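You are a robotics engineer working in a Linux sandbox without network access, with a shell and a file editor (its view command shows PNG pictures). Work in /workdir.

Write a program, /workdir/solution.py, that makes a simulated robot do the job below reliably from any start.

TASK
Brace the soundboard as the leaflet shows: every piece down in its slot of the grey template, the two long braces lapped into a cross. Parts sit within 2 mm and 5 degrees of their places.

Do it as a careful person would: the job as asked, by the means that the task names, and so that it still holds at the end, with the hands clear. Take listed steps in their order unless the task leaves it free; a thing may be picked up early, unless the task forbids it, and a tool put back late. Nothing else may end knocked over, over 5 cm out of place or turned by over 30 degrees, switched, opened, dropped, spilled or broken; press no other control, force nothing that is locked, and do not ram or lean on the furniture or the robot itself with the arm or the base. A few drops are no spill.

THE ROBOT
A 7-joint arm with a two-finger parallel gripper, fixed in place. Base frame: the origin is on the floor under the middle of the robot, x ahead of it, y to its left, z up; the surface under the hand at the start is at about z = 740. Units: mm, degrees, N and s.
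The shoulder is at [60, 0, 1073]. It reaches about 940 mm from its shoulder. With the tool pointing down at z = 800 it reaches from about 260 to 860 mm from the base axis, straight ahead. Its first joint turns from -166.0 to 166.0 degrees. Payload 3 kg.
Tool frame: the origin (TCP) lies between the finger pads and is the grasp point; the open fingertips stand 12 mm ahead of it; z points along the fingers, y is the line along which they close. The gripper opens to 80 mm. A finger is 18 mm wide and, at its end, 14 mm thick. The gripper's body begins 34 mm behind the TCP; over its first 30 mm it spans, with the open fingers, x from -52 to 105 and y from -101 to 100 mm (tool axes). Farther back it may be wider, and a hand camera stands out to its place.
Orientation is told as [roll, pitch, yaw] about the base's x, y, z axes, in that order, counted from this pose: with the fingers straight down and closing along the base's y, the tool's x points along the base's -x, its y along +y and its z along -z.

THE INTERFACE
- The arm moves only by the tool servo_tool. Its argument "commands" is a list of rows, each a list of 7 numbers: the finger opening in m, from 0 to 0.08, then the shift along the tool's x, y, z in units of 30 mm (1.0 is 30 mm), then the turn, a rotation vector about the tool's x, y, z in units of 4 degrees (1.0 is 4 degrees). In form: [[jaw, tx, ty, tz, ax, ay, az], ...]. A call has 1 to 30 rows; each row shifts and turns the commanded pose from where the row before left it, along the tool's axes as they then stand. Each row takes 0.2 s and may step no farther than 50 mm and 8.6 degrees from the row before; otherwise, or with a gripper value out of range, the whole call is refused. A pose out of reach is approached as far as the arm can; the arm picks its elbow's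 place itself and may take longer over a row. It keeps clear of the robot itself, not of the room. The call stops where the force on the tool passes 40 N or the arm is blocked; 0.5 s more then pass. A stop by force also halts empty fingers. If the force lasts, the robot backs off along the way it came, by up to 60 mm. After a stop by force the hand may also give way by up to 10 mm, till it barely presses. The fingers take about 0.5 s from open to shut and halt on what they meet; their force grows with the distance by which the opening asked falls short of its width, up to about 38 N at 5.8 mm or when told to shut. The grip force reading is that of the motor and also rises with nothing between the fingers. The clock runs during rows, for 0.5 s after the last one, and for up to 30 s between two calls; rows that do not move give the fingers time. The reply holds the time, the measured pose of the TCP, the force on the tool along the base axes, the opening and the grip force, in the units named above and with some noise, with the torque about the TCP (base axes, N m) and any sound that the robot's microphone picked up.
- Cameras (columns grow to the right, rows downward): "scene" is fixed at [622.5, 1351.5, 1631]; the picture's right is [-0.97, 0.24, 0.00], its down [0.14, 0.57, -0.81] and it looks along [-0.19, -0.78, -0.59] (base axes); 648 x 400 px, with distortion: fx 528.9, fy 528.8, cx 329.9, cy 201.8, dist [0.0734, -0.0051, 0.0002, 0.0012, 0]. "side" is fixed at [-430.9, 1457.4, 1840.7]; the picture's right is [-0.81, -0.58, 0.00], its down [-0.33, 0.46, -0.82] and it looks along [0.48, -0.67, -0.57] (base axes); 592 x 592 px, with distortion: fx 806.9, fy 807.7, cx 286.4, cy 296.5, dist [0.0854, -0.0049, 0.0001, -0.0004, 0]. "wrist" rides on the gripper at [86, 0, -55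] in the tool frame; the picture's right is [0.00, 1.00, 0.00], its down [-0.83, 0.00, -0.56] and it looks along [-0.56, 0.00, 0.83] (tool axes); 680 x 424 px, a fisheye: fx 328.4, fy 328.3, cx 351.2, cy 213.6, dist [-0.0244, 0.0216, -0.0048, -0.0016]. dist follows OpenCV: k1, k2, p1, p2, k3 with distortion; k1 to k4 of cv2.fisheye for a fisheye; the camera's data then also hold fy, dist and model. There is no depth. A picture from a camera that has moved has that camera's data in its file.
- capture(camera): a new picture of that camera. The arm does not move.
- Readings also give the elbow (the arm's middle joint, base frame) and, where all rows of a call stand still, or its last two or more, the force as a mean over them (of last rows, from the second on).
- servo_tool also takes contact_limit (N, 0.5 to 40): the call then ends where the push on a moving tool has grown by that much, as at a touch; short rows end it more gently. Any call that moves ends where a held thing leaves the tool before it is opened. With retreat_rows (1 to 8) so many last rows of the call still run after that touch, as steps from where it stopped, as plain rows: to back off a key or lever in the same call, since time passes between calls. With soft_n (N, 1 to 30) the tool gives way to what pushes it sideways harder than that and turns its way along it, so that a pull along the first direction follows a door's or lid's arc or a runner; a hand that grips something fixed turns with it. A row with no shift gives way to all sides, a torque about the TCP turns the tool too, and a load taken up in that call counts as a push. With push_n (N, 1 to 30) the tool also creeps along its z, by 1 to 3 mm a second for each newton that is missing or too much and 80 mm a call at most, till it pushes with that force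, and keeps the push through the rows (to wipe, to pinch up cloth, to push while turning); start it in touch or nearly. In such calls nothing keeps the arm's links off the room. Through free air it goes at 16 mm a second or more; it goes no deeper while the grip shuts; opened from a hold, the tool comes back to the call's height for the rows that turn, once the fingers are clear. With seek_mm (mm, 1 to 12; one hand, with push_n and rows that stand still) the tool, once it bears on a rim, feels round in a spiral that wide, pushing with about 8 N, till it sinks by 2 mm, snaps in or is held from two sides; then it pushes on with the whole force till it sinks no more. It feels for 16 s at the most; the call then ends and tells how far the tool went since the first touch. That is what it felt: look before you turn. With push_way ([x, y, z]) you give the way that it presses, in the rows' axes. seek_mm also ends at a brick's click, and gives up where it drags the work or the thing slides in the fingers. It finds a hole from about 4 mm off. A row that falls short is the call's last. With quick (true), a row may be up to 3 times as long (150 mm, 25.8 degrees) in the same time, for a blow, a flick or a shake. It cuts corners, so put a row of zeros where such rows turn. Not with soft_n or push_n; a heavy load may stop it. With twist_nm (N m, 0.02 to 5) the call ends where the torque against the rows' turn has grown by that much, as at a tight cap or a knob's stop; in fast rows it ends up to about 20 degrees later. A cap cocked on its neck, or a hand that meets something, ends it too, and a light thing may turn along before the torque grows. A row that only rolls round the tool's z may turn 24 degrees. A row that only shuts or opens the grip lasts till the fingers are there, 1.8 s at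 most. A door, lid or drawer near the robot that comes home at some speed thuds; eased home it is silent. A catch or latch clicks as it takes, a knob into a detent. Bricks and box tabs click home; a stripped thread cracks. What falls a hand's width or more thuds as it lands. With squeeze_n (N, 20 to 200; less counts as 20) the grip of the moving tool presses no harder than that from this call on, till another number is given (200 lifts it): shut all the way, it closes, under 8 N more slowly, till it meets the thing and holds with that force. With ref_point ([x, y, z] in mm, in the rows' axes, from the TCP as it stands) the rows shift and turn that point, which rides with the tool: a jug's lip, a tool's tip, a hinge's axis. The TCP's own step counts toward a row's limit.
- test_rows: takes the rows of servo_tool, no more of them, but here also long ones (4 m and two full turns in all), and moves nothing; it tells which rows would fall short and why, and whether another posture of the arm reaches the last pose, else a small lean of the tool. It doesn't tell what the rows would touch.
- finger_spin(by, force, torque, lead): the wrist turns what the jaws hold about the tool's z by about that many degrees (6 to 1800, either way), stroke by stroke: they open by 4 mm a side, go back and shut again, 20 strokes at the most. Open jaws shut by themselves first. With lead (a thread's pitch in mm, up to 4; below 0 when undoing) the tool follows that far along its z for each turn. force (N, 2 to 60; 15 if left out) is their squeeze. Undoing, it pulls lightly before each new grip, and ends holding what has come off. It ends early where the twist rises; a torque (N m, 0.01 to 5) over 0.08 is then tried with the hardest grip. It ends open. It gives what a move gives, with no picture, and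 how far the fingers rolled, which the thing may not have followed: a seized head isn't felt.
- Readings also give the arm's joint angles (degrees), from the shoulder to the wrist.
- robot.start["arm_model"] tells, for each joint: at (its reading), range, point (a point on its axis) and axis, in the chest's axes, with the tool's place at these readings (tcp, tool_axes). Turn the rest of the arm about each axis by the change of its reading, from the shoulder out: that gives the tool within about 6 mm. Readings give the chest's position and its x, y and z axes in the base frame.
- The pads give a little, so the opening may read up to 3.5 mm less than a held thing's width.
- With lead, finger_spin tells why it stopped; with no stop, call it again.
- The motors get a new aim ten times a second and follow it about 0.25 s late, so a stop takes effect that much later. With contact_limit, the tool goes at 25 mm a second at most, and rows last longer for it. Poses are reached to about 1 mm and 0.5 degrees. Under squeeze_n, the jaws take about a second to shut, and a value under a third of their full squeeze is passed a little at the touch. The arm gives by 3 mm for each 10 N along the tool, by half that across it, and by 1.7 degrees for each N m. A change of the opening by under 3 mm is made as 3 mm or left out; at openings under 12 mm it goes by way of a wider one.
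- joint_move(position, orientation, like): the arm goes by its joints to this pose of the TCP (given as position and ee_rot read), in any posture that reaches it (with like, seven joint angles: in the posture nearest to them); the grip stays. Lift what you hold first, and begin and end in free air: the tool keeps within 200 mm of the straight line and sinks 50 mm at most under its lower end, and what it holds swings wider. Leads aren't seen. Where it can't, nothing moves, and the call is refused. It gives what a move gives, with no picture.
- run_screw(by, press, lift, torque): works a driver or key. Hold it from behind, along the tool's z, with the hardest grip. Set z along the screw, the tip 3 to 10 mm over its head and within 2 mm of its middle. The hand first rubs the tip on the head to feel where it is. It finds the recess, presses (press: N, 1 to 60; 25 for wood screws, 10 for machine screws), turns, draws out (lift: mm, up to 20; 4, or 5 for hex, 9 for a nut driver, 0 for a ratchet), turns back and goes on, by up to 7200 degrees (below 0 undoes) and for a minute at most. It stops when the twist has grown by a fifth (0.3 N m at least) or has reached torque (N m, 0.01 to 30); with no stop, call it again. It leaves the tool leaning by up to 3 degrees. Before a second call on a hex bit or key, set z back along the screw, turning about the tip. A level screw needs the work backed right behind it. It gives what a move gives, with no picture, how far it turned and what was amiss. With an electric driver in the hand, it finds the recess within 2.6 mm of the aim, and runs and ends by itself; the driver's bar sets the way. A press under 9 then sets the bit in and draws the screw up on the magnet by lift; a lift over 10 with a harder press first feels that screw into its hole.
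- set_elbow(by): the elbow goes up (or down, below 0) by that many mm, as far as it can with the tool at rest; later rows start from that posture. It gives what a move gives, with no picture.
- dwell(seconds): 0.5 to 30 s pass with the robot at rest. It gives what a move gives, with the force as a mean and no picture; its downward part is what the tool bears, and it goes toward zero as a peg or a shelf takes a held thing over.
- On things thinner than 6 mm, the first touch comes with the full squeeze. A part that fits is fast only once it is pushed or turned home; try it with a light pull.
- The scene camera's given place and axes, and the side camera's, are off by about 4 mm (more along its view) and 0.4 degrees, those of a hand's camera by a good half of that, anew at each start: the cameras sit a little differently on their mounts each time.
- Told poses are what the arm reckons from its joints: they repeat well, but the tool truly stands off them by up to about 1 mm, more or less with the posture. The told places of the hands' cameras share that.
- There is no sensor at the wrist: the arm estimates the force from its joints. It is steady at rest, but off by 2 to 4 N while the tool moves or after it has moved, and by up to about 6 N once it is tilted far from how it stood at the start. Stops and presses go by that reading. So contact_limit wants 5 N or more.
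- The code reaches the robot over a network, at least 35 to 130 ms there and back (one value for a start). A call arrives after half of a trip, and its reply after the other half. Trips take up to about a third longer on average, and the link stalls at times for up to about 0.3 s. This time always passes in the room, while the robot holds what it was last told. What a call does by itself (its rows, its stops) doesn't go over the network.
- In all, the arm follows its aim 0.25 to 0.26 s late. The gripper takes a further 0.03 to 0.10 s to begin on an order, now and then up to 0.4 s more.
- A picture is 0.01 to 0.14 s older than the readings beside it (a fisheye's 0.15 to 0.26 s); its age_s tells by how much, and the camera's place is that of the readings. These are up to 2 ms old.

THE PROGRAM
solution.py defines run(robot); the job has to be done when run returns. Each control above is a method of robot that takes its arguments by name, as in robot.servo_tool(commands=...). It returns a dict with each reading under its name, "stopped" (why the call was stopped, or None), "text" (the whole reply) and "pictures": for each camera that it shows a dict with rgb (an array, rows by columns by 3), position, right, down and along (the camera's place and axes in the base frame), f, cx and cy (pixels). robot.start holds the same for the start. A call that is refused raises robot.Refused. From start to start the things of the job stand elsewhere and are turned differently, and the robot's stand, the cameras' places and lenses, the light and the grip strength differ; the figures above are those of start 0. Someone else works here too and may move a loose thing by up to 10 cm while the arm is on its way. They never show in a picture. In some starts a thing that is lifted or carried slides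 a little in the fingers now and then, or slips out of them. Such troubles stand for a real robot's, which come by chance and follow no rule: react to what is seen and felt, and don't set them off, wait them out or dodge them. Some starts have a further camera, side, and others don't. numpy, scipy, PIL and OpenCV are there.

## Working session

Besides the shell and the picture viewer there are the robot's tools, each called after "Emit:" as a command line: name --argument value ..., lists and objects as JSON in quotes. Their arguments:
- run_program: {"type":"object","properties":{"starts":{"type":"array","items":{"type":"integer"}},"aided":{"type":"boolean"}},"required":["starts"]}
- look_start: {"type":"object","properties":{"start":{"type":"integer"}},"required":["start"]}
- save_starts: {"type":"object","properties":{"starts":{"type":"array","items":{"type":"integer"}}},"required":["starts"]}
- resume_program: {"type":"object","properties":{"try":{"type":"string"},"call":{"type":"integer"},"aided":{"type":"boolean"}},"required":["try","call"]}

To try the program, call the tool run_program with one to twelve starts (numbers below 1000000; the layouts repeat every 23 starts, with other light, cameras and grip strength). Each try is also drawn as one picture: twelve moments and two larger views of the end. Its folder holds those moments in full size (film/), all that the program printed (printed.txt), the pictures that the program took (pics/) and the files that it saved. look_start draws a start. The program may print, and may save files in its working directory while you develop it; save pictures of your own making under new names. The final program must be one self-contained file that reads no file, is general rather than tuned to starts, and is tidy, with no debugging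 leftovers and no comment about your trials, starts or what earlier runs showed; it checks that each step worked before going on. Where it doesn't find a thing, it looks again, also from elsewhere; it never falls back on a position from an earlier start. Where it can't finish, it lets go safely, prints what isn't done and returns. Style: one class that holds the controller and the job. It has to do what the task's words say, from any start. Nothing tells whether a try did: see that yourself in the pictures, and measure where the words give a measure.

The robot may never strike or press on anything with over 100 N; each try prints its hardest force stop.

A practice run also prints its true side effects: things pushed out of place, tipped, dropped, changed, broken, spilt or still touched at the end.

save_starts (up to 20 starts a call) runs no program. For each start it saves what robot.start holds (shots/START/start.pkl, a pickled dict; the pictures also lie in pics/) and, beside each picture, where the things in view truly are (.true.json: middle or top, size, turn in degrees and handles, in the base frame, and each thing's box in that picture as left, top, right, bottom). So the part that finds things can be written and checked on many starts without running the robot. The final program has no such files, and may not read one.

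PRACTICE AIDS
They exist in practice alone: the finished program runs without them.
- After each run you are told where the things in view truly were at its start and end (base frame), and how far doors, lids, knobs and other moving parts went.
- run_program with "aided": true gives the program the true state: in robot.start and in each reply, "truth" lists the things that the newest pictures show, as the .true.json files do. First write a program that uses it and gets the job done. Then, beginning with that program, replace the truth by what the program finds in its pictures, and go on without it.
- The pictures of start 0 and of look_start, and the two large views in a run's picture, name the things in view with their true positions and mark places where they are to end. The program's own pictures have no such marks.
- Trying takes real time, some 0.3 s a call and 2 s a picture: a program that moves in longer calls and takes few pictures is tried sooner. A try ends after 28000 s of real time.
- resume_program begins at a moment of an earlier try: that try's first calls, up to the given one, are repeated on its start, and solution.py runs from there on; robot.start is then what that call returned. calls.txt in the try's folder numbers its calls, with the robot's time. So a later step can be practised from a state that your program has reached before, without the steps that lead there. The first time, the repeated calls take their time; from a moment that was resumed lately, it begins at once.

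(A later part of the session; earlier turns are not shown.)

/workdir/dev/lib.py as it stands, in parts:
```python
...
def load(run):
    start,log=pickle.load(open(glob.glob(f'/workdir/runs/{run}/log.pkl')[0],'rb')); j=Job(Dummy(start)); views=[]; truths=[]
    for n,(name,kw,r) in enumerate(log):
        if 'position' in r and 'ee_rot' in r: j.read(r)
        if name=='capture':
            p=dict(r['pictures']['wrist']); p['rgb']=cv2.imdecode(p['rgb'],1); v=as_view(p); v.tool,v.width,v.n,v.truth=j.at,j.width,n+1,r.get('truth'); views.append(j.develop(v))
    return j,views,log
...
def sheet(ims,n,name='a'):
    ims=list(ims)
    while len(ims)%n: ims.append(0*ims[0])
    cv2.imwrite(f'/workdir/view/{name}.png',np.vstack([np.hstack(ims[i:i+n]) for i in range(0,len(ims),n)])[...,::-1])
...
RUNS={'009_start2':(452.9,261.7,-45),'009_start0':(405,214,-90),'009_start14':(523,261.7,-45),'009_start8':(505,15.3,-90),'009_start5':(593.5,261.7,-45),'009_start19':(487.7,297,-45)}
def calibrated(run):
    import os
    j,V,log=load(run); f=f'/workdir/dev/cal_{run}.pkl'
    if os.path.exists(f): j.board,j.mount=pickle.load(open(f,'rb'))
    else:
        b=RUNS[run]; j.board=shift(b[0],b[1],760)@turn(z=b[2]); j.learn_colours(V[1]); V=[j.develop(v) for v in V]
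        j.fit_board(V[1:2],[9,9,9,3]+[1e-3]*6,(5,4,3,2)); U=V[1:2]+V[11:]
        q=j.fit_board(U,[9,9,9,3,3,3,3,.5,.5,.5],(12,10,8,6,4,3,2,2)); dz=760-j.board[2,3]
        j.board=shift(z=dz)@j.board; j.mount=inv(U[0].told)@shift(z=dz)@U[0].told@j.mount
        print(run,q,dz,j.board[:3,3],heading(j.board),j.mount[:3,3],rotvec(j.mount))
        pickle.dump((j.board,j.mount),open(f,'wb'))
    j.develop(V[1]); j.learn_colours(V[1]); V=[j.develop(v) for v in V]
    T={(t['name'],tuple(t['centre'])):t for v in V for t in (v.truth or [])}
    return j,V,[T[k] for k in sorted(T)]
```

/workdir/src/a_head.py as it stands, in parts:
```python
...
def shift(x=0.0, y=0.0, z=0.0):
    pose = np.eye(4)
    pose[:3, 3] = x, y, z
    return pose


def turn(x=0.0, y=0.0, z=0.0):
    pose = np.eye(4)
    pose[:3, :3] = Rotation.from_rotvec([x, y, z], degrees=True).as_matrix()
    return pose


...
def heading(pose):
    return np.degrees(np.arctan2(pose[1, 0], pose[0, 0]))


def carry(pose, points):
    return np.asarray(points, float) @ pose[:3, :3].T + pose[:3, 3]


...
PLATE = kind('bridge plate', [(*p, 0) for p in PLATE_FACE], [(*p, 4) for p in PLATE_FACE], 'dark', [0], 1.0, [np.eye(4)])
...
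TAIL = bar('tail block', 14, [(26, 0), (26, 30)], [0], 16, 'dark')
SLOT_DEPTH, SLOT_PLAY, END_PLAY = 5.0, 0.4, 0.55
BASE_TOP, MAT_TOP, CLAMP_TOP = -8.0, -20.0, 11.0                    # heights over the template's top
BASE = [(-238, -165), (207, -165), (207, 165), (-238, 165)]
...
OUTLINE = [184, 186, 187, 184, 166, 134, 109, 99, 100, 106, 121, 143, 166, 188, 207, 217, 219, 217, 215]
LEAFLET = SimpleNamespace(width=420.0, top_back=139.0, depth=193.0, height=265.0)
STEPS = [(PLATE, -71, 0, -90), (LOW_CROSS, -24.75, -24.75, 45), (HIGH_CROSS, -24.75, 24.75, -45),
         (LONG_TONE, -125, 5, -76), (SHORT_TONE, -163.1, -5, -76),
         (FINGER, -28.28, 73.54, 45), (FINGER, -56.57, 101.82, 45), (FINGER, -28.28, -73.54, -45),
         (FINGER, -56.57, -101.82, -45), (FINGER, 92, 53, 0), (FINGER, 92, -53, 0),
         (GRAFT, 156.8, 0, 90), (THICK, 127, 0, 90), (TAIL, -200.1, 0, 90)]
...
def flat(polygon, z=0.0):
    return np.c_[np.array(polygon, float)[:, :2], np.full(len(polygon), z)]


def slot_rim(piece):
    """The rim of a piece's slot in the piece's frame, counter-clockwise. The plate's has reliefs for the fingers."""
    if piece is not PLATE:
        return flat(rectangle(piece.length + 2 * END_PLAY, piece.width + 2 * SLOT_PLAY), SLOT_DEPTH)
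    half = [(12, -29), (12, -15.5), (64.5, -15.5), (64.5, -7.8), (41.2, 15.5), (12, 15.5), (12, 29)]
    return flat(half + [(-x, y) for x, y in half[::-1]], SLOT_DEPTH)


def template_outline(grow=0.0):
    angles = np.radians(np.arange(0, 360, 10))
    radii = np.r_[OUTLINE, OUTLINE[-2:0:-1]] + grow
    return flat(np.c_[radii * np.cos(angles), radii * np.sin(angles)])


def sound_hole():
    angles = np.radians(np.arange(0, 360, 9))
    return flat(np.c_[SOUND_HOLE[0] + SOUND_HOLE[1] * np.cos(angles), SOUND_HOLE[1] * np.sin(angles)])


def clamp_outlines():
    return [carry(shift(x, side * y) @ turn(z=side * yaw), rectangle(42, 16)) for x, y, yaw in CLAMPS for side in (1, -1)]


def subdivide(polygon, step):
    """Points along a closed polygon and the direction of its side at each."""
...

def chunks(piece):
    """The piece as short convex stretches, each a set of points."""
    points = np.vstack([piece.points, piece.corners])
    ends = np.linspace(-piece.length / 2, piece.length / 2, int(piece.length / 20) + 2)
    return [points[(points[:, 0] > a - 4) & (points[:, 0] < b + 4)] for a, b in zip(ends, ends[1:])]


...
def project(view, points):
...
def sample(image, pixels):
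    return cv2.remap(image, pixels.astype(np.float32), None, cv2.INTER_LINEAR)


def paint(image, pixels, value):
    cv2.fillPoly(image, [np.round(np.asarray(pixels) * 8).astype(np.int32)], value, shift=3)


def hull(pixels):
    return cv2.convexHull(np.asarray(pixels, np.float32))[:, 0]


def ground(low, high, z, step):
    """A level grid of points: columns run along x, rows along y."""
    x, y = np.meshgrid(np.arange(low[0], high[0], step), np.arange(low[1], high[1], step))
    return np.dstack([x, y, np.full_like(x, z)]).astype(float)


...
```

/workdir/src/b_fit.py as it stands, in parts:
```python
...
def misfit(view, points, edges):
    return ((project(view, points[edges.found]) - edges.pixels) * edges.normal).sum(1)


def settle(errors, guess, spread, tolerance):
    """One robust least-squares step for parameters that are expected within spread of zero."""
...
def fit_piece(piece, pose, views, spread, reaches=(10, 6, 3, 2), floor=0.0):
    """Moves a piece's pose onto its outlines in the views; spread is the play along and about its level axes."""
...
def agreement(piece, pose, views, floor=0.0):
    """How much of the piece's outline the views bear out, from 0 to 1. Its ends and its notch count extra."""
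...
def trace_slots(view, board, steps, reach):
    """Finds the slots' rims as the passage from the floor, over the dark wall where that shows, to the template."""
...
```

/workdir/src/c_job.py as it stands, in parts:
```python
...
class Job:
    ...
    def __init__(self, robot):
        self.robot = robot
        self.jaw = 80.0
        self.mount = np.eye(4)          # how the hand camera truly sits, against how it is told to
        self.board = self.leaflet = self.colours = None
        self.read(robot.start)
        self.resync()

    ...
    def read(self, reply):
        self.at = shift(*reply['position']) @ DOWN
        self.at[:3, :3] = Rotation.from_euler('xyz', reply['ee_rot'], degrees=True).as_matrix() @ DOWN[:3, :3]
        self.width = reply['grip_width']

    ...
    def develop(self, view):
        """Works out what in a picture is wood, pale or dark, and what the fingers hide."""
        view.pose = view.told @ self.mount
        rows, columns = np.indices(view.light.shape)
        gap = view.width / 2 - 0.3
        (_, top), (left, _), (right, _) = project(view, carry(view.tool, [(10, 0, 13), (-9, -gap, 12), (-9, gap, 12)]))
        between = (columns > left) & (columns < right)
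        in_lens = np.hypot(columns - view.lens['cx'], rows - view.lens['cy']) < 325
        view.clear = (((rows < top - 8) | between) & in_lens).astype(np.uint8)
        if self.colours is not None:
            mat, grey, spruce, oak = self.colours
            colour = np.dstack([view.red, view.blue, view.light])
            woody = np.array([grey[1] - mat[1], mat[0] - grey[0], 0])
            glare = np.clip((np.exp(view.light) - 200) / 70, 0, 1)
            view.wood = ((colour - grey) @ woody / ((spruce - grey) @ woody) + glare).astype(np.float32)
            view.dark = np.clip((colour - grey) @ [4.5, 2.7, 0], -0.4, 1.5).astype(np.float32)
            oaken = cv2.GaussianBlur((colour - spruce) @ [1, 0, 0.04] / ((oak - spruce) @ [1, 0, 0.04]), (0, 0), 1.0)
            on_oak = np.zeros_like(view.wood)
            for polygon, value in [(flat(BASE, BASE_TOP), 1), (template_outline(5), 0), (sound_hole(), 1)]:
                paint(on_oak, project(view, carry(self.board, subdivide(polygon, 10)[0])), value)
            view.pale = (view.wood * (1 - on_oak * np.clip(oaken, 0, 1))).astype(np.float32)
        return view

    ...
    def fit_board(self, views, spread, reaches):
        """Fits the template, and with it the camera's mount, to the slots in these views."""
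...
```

View /workdir/view/a.png

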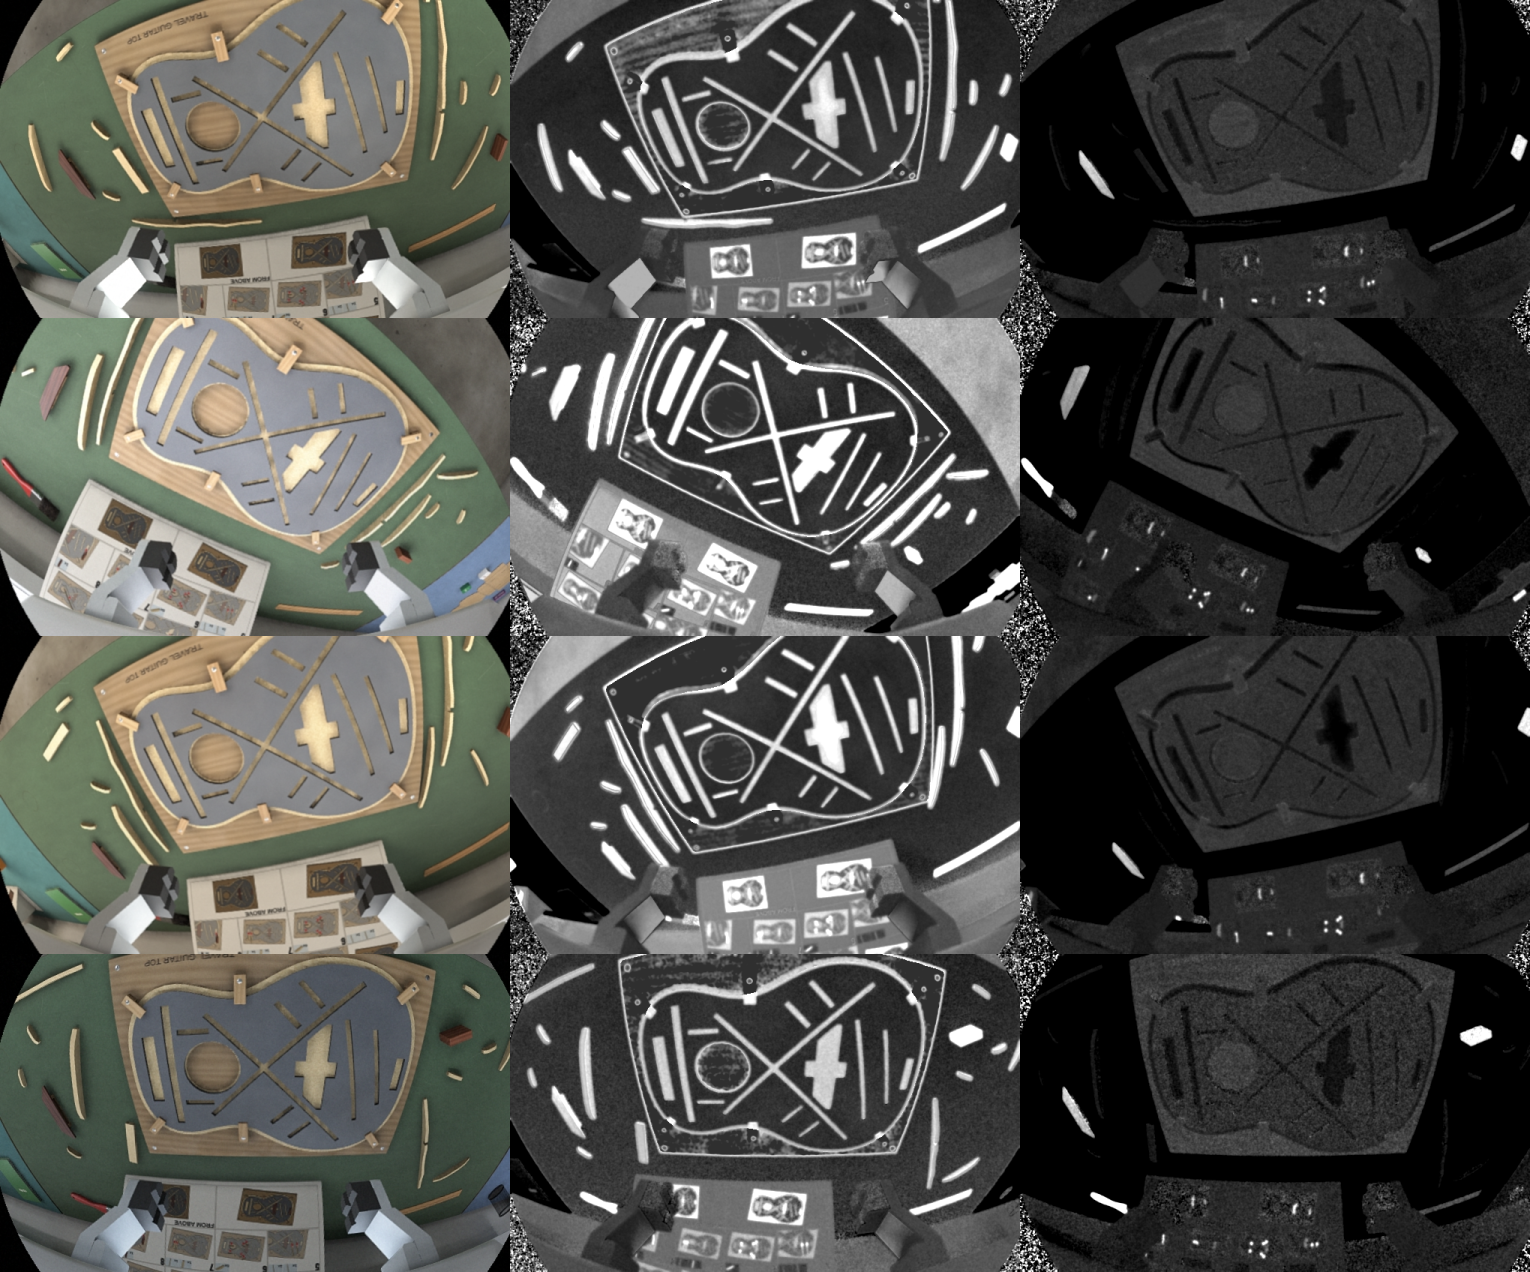

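```bash
cd /workdir && cat >> src/b_fit.py <<'EOF'


def outlines(piece, pose, view):
    return [hull(project(view, carry(pose, chunk))) for chunk in chunks(piece)]


def masked(view, shapes, margin=2):
    """A copy of the view in which these polygons of pixels are left out."""
    hidden = np.zeros_like(view.clear)
    for shape in shapes:
        paint(hidden, shape, 1)
    hidden = cv2.dilate(hidden, np.ones((2 * margin + 1,) * 2, np.uint8))
    return SimpleNamespace(**{**vars(view), 'clear': view.clear & (1 - hidden)})


def seen_from_above(views, name, grid):
    """One layer for each view: its map of that name on a grid of points, NaN where it shows nothing."""
    layers = []
    for view in views:
        pixels = project(view, grid)
        known = (sample(view.clear, pixels) > 0) & (norm(grid - view.pose[:3, 3], axis=2) < 620)
        layers.append(np.where(known, sample(getattr(view, name), pixels), np.nan))
    return np.array(layers)


def streaks(evidence, grid):
    """The blobs of a map, joined across unknown cells, each as its middle, its direction and its length."""
    solid = (evidence > 0.55).astype(np.uint8)
    solid = cv2.morphologyEx(solid, cv2.MORPH_OPEN, np.ones((2, 2), np.uint8), anchor=(0, 0)) & solid
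    bridges = cv2.dilate(solid, np.ones((13, 13), np.uint8)) & np.isnan(evidence)
    _, labels, boxes, _ = cv2.connectedComponentsWithStats(solid | bridges)
    for label, (x, y, width, height, _) in list(enumerate(boxes))[1:]:
        box = np.s_[y:y + height, x:x + width]
        points = grid[box][(labels[box] == label) & (solid[box] > 0), :2]
        if 20 < len(points) < 4000:
            middle = points.mean(0)
            way = np.linalg.svd(points - middle, full_matrices=False)[2][0]
            along = (points - middle) @ way
            yield middle + way * (along.max() + along.min()) / 2, way, np.ptp(along) + 2
EOF
python3 - <<'EOF'
import re
p='/workdir/src/a_head.py'; s=open(p).read()
s=s.replace('''def chunks(piece):''','''def rests(piece):
    """The ways a piece can lie, as its poses over the middle of its footprint; the upright ones come first."""
    ends = [np.eye(4)] if len(piece.twins) == 2 else [np.eye(4), turn(z=180)]
    sides = [] if piece.width > piece.height else [90] if piece is TAIL else [90, -90]
    return ends + [end @ shift(z=piece.width / 2) @ turn(roll) @ shift(z=-piece.height / 2) for end in ends for roll in sides]


def chunks(piece):''')
s=s.replace('''LEAFLET = SimpleNamespace(width=420.0, top_back=139.0, depth=193.0, height=265.0)''','''LEAFLET = np.array([(x, y, z) for x in (-210, 210) for y, z in ((0, 0), (139, 265), (193, 0))], float)
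PLATE_REST = 11.0''')
open(p,'w').write(s)
p='/workdir/src/c_job.py'; s=open(p).read()
s=s.replace('''        self.board = self.leaflet = self.colours = None
''','''        self.board = self.leaflet = self.colours = None
        self.loose, self.seated = [], {}
''')
s=s.replace('''            view.dark = np''','''            view.mat = (norm((colour - mat)[..., :2], axis=2) / norm((grey - mat)[:2]) < 0.5).astype(np.float32)
            view.dark = np''')
s=s.replace('''[(flat(BASE, BASE_TOP), 1), (template''','''[(flat(BASE, BASE_TOP), 1), (flat(BASE, MAT_TOP), 1), (template''')
s+='''
    # ------------------------------------------------------------ what stands where

    @property
    def table(self):
        return self.board[2, 3] + MAT_TOP

    def slot(self, index):
        _, x, y, yaw = STEPS[index]
        return self.board @ shift(x, y, -SLOT_DEPTH) @ turn(z=yaw)

    def things(self, without=None):
        return [thing for thing in self.loose + list(self.seated.values()) if thing is not without]

    def terrain(self, things, margin=0):
        """A function that gives the height of whatever stands at given points."""
        cell = 1.5
        heights = np.full((1500, 1500), self.table, np.float32)
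        solids = [(carry(self.board, shape), margin) for shape in
                  [flat(BASE, BASE_TOP), template_outline(5)] + [flat(clamp, CLAMP_TOP) for clamp in clamp_outlines()]]
        solids += [(hull_of(carry(thing.pose, chunk)), margin) for thing in things for chunk in chunks(thing.piece)]
        if self.leaflet is not None:
            for rise in np.arange(0, 1, 0.04):
                level = np.array([(-222, 139 * rise - 12), (222, 139 * rise - 12), (222, 205), (-222, 205)])
                solids.append((carry(self.leaflet, flat(level, 265 * (rise + 0.04))), 0))
        for shape, grow in sorted(solids, key=lambda solid: solid[0][0, 2]):
            pixels = shape[:, :2] / cell + 750
            paint(heights, pixels, shape[0, 2])
            if grow:
                cv2.polylines(heights, [np.round(pixels * 8).astype(np.int32)], True, shape[0, 2], int(2 * grow / cell), shift=3)
        return lambda points: heights[tuple(np.clip(np.round(points[..., k] / cell + 750).astype(int), 0, 1499) for k in (1, 0))]

    def known_shapes(self, view, things, slots):
        """The polygons in a view that show these things and slots, the leaflet and the board's pale rims."""
        def seen(pose, polygon):
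            return project(view, carry(pose, subdivide(polygon, 8)[0] if len(polygon) < 30 else polygon))

        def band(first, second):
            a, b = (project(view, carry(self.board, ring)) for ring in (first, second))
            return [hull([a[i - 1], a[i], b[i - 1], b[i]]) for i in range(len(a))]

        border = subdivide(flat(BASE), 12)[0]
        shapes = band(border + [0, 0, BASE_TOP], border + [0, 0, MAT_TOP])
        shapes += band(template_outline(-3), template_outline(9) + [0, 0, BASE_TOP])
        shapes += band(sound_hole(), sound_hole() + [0, 0, BASE_TOP])
        shapes += [hull(project(view, carry(self.board, np.vstack([flat(c), flat(c, CLAMP_TOP)])))) for c in clamp_outlines()]
        shapes += [seen(self.slot(index), slot_rim(STEPS[index][0])) for index in slots]
        shapes += [shape for thing in things for shape in outlines(thing.piece, thing.pose, view)]
        if self.leaflet is not None:
            shapes += [seen(self.leaflet, LEAFLET[face]) for face in ([0, 1, 4, 3], [0, 1, 2], [3, 4, 5])]
        return shapes

    def find_leaflet(self, views):
        """The leaflet's foot is a block of its width that no view shows as mat, with mat before and beside it."""
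        step, half = 5, 52
        grid = ground(self.board[:2, 3] - 750, self.board[:2, 3] + 750, self.table, step)
        mat = np.nan_to_num(np.fmax.reduce(seen_from_above(views, 'mat', grid)))
        mat[self.terrain([])(grid) > self.table] = 0.5
        matches = []
        for yaw in range(0, 360, 2):
            pattern = np.zeros((2 * half + 1,) * 2, np.float32)
            for (width, front, back), weight in [((235, -25, 90), 1), ((210, 0, 90), 0), ((210, 0, 40), -1)]:
                block = [(-width, front, 0), (width, front, 0), (width, back, 0), (-width, back, 0)]
                paint(pattern, carry(turn(z=yaw), block)[:, :2] / step + half, weight)
            score = cv2.filter2D(mat - 0.5, -1, pattern, borderType=cv2.BORDER_CONSTANT) / abs(pattern).sum()
            score *= grid @ turn(z=yaw)[:3, 1] > 400
            cell = np.unravel_index(score.argmax(), score.shape)
            matches.append((score[cell], shift(*grid[cell]) @ turn(z=yaw)))
        score, pose = max(matches, key=lambda match: match[0])
        self.leaflet = pose if score > 0.3 else None
        return score

    def lay(self, piece, rest, middle, way, floor):
        """The pose that a piece takes when it is laid there."""
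        x = np.arange(-piece.length / 2, piece.length / 2, 2)
        heights = floor(middle + np.outer(x, way))
        slopes = np.linspace(-0.4, 0.4, 81)
        levels = (heights - np.outer(slopes, x)).max(1)
        best = (levels + abs(slopes)).argmin()
        yaw = np.degrees(np.arctan2(way[1], way[0]))
        return shift(*middle, levels[best]) @ turn(z=yaw) @ turn(y=-np.degrees(np.arctan(slopes[best]))) @ rest

    def identify(self, streak, wanted, views, floor, evidence):
        """The piece and pose that suit a blob best, with how well the views bear them out."""
        middle, way, length = streak
        views = sorted((view for view in views if shows(view, np.r_[middle, self.table])),
                       key=lambda view: norm(view.pose[:2, 3] - middle))[:4]
        best = SimpleNamespace(score=0.0)
        for piece in wanted:
            spare = (piece.length - length) / 2
            for slide in [0] if -12 < spare < 7 else [-spare, spare] if spare > 0 else []:
                centre = middle + slide * way
                if (evidence(centre + np.outer(np.linspace(-0.47, 0.47, 20) * piece.length, way)) < 0.3).mean() > 0.2:
                    continue
                for rest in rests(piece) + [shift(z=PLATE_REST) @ rest for rest in rests(piece) if piece is PLATE]:
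                    pose = self.lay(piece, rest, centre, way, floor)
                    level = abs(pose[2, 0]) < 0.005
                    pose = fit_piece(piece, pose, views, [9, 9, 0.3, 0.3, 0.1, 6] if level else [9, 9, 3, 5, 3, 6], (7, 4, 2))
                    score = agreement(piece, pose, views)
                    if score > best.score:
                        best = SimpleNamespace(piece=piece, pose=pose, score=score)
        return best

    def missing(self):
        wanted = [step[0] for step in STEPS]
        for thing in self.things():
            wanted.pop([piece is thing.piece for piece in wanted].index(True))
        return wanted

    def find_pieces(self, views, middle, reach):
        """Adds to the loose things those missing pieces that the views show within reach of a place."""
        step, low = 2.0, np.asarray(middle[:2]) - reach
        floor = self.terrain(self.seated.values())
        grid = ground(low, low + 2 * reach, 0, step)
        grid[..., 2] = self.terrain([])(grid)
        for lift, tone in itertools.product((3, 13, 22), ('pale', 'dark')):
            wanted = list({piece.name: piece for piece in self.missing() if piece.tone == tone}.values())
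            if not wanted:
                continue
            open_views = [masked(view, self.known_shapes(view, self.things(), range(len(STEPS)))) for view in views]
            carved = np.fmin.reduce(seen_from_above(open_views, tone, grid + [0, 0, lift]))
            found = [self.identify(streak, wanted, open_views, floor, lambda xy: sample(carved, (xy[None] - low) / step))
                     for streak in streaks(carved, grid)]
            for thing in sorted(found, key=lambda thing: -thing.score):
                if thing.score > 0.5 and any(piece is thing.piece for piece in self.missing()):
                    self.loose.append(thing)
'''
open(p,'w').write(s)
p='/workdir/src/b_fit.py'; s=open(p).read()
s=s.replace('''def outlines(piece''','''def hull_of(points):
    return flat(hull(points[:, :2]), points[:, 2].max())


def shows(view, point):
    u, v = project(view, point)
    return 0 < u < view.clear.shape[1] and 0 < v < view.clear.shape[0]


def outlines(piece''')
open(p,'w').write(s)
EOF
cat >> dev/lib.py <<'EOF'
NAMES={'dark bridge plate':'bridge plate','flat neck graft':'neck graft'}
def compare(j,T):
    for th in j.loose:
        c=carry(th.pose,[0,0,th.piece.height/2]); t=min(T,key=lambda t:norm(np.array(t['centre'])-c))
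        yaw=t['yaw']-(90 if 'plate' in t['name'] else 0); m=360/len(th.piece.twins)
        print('   %-28s %.2f %s d=%s dyaw=%.1f up=%.2f'%(th.piece.name,th.score,'' if NAMES.get(t['name'],t['name'])==th.piece.name else 'WRONG '+t['name'],c-t['centre'],(heading(th.pose)-yaw+m/2)%m-m/2,th.pose[2,2]))
    print('   missing',[p.name for p in j.missing()])
EOF
cat > dev/t9.py <<'EOF'
exec(open('dev/lib.py').read())
for run in list(RUNS)[:int(sys.argv[1])]:
    j,V,T=calibrated(run); t=time.time(); s=j.find_leaflet(V[1:11]); L=[x for x in T if 'leaflet' in x['name']][0]
    print(run,s,carry(j.leaflet,[0,96,0]),heading(j.leaflet),L['centre'],L['yaw'],time.time()-t)
    t=time.time(); j.find_pieces(V[1:11],j.board[:3,3],720); print(time.time()-t); compare(j,T)
EOF
python3 dev/t9.py 2 | cut -c1-200
```

```text
009_start2 0.46674004 [734.59 485.75 740.  ] -44.00000000000002 [731.0, 481.0, 873.0] -43.0 0.8087706565856934
6.79953932762146
   finger brace                 0.78  d=[ 0.71  0.09 -2.32] dyaw=0.5 up=-0.00
   finger brace                 0.77  d=[1.7  1.75 0.28] dyaw=0.0 up=1.00
   short tone bar               0.76  d=[-1.32  0.46  0.36] dyaw=-1.5 up=1.00
   finger brace                 0.74  d=[-0.38 -0.3   0.17] dyaw=-2.4 up=1.00
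   finger brace                 0.74  d=[-0.05  1.57  0.27] dyaw=-0.5 up=1.00
   finger brace                 0.72  d=[-1.11  0.95 -2.1 ] dyaw=-0.3 up=-0.00
   neck graft                   0.69  d=[1.46 0.15 0.53] dyaw=0.1 up=1.00
   finger brace                 0.69  d=[ 1.57 -0.07  0.25] dyaw=2.8 up=1.00
   thick cross bar              0.69  d=[1.16 0.15 1.45] dyaw=0.1 up=1.00
   long tone bar                0.67  d=[-2.45  2.83 -3.28] dyaw=0.3 up=0.00
   bottom-notched cross brace   0.65  d=[1.   2.75 0.29] dyaw=0.3 up=1.00
   top-notched cross brace      0.65  d=[-1.75  2.91 -0.63] dyaw=-0.1 up=1.00
   tail block                   0.75  d=[-0.49  0.26 -0.07] dyaw=2.9 up=1.00
   bridge plate                 0.71  d=[-0.43  1.64  0.05] dyaw=-0.7 up=1.00
   missing []
009_start0 0.4661645 [760.62 173.99 740.  ] -90.00000000000001 [752.0, 176.0, 873.0] -91.0 0.7917678356170654
5.166824102401733
   thick cross bar              0.82  d=[-3.95 -0.59 -0.13] dyaw=-1.0 up=1.00
   long tone bar                0.79 WRONG thick cross bar d=[ 67.94 144.25  -1.  ] dyaw=88.3 up=1.00
   short tone bar               0.78  d=[ 1.15 -0.23  0.44] dyaw=-0.5 up=1.00
   finger brace                 0.74  d=[-4.34  1.11 -0.12] dyaw=-1.2 up=1.00
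   finger brace                 0.74  d=[ 2.93  0.02 -1.97] dyaw=-2.0 up=-0.00
   top-notched cross brace      0.73  d=[ 1.68 -1.42  0.56] dyaw=-0.2 up=1.00
   finger brace                 0.73  d=[ 1.48 -1.2   0.3 ] dyaw=-1.0 up=1.00
   neck graft                   0.72  d=[-1.96  3.87 -0.14] dyaw=-0.7 up=1.00
   bottom-notched cross brace   0.70  d=[-3.09  0.57 -0.89] dyaw=-0.3 up=1.00
   finger brace                 0.69  d=[-4.36  0.21 -0.03] dyaw=0.7 up=1.00
   finger brace                 0.68  d=[-4.65  2.08 -0.03] dyaw=-0.4 up=1.00
   finger brace                 0.66  d=[ 2.02 -1.    0.09] dyaw=0.0 up=1.00
   tail block                   0.64  d=[ 3.04 -2.97  0.02] dyaw=-0.1 up=1.00
   bridge plate                 0.65  d=[-4.72  0.31 -0.19] dyaw=-0.5 up=1.00
   missing []
```

```bash
cd /workdir && rm dev/cal_*.pkl && python3 - <<'EOF'
p='/workdir/dev/lib.py'; s=open(p).read()
s=s.replace("q=j.fit_board(U,[9,9,9,3,3,3,3,.5,.5,.5],(12,10,8,6,4,3,2,2)); dz","q=j.fit_board(U,[9,9,9,3,3,3,3,.5,.5,.5],(12,10,8,6,4)); U=V[1:]; q=j.fit_board(U,[9,9,9,3,3,3,3,.5,.5,.5],(4,3,3,2,2)); dz")
open(p,'w').write(s)
EOF
cat > dev/t10.py <<'EOF'
exec(open('dev/lib.py').read())
for run in RUNS:
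    j,V,T=calibrated(run)
    out=[]
    for v in V[1:]:
        x=np.zeros(3)
        for reach in (4,3,2,2):
            B=lambda x:shift(x[0],x[1])@j.board@turn(z=x[2])
            p,e=trace_slots(v,B(x),STEPS,reach); err=lambda x:misfit(v,carry(B(x),p),e); x=settle(err,x,[9,9,3],.4*reach)
        if e.found.sum()>300: out.append('%d:%s'%(e.found.sum(),x.round(1)))
    print('   ',' '.join(out))
EOF
python3 dev/t10.py | cut -c1-300
```

```text
009_start2 0.8453320947515095 -2.1603452856330705 [452.83 261.58 760.  ] -45.05339378150949 [1.97 0.02 5.19] [ 0.04  0.22 -0.02]
    1708:[ 0.1 -0.4 -0. ] 942:[-0.6 -2.6  0.1] 1671:[ 0.   0.4 -0. ] 1702:[-0.2 -0.1 -0. ] 1019:[-0.5 -0.1 -0. ] 335:[0.2 0.1 0.1] 657:[ 0.1 -0.1  0.2] 360:[-0.3 -0.3  0. ] 1280:[0.1 0.  0.1] 1571:[-0.1 -0.  -0.1] 1062:[-0.2  0.1 -0. ] 1344:[ 0.1  0.1 -0. ]
009_start0 0.7354001995242115 -4.507285252983934 [404.7  213.93 760.  ] -90.37402973488759 [ 4.39 -1.33 -4.23] [-0.45 -0.72 -0.09]
    1484:[ 0.1 -0.4  0. ] 847:[-0.4 -0.3  0. ] 1482:[-0.2  0.5  0.1] 1489:[-0.6  0.1 -0. ] 1051:[-1.4 -0.3 -0.1] 1491:[ 0.2 -0.1  0. ] 945:[ 0.1 -0.  -0.1] 1222:[ 0.2  0.1 -0.1]
009_start14 0.8098460801341558 5.466456342560036 [522.8  261.49 760.  ] -44.95236820771688 [-1.49 -0.74  2.64] [ 0.01  0.12 -0.13]
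    1577:[ 0.2 -0.2 -0.1] 917:[-1.7 -0.4 -0. ] 1518:[ 0.3  0.4 -0. ] 1543:[-0.4 -0.6 -0.1] 990:[-1.1 -0.5 -0.1] 786:[-0.1  0.5  0.1] 1203:[-0.  -0.4  0. ] 752:[-0.3 -0.6  0. ] 1390:[0.2 0.1 0.1] 1489:[-0.2  0.2 -0.1] 1001:[ 0.2  0.2 -0.2] 1295:[ 0.1 -0.   0.1]
009_start8 0.839280831282472 -2.710538918950647 [504.85  15.24 760.  ] -90.09282450863876 [ 4.03 -0.25  1.87] [0.01 0.44 0.15]
    1692:[ 0.4 -0.5  0. ] 935:[-1.3 -0.   0.2] 1678:[ 0.4  0.3 -0. ] 1680:[-2.6 -0.   0.1] 1155:[-1.  -0.1 -0. ] 339:[ 0.2 -0.6  0.2] 462:[-0.  -0.6  0.2] 1357:[ 0.2 -0.1  0.2] 1570:[-0.3  0.2 -0.1] 1086:[ 0.2  0.1 -0.1] 1365:[ 0.   0.1 -0. ]
009_start5 0.6669310071371927 -6.600127758120379 [593.49 261.64 760.  ] -45.12044744111228 [ 0.95  0.46 -0.49] [-0.25 -0.19  0.39]
    1243:[ 0.2 -0.1 -0. ] 788:[-0.5 -0.3  0.1] 1286:[0.7 1.  0. ] 1094:[-0.4 -0.4  0. ] 804:[-1.1 -1.4  0. ] 921:[ 0.2 -0.   0. ] 1146:[ 0. -0.  0.] 987:[-0.3  0.3  0.1] 1253:[-0.1 -0.   0.1] 1336:[ 0.1  0.2 -0.1] 904:[-0.2 -0.2 -0.1] 1109:[ 0.   0.1 -0.1]
009_start19 0.6529133664886105 -3.286669643668006 [487.65 296.89 760.  ] -45.045835624474066 [1.32 1.53 3.26] [-0.02  0.07  0.04]
    1345:[ 0.3 -0.3  0.1] 813:[-0.1 -2.8 -0. ] 1263:[-0.1  0.3 -0.1] 1314:[-0.7 -0.2 -0.1] 936:[-1.8 -1.2 -0.1] 623:[ 0.2 -0.4  0.1] 893:[ 0.7 -1.1 -0. ] 555:[ 0.  0. -0.] 1348:[-0.1  0.3  0.2] 1328:[-0.   0.2  0.1] 880:[-0.1  0.3 -0.2] 1135:[ 0.2 -0.1 -0.2]
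```

```bash
cd /workdir && python3 - <<'EOF'
exec(open('dev/lib.py').read())
o=pickle.load(open('runs/007_start4/views.pkl','rb'))
tags=[x[0] for x in o]; 
pick=[i for i,t in enumerate(tags) if t in ('top-notched cross brace hover','long tone bar hover','flat neck graft hover','tail block hover','dark bridge plate shut','dark bridge plate over')]
print([tags[i] for i in pick])
sheet([o[i][2]['rgb'] for i in pick],2)
EOF
```

```text
['dark bridge plate over', 'dark bridge plate shut', 'top-notched cross brace hover', 'long tone bar hover', 'flat neck graft hover', 'tail block hover']
```

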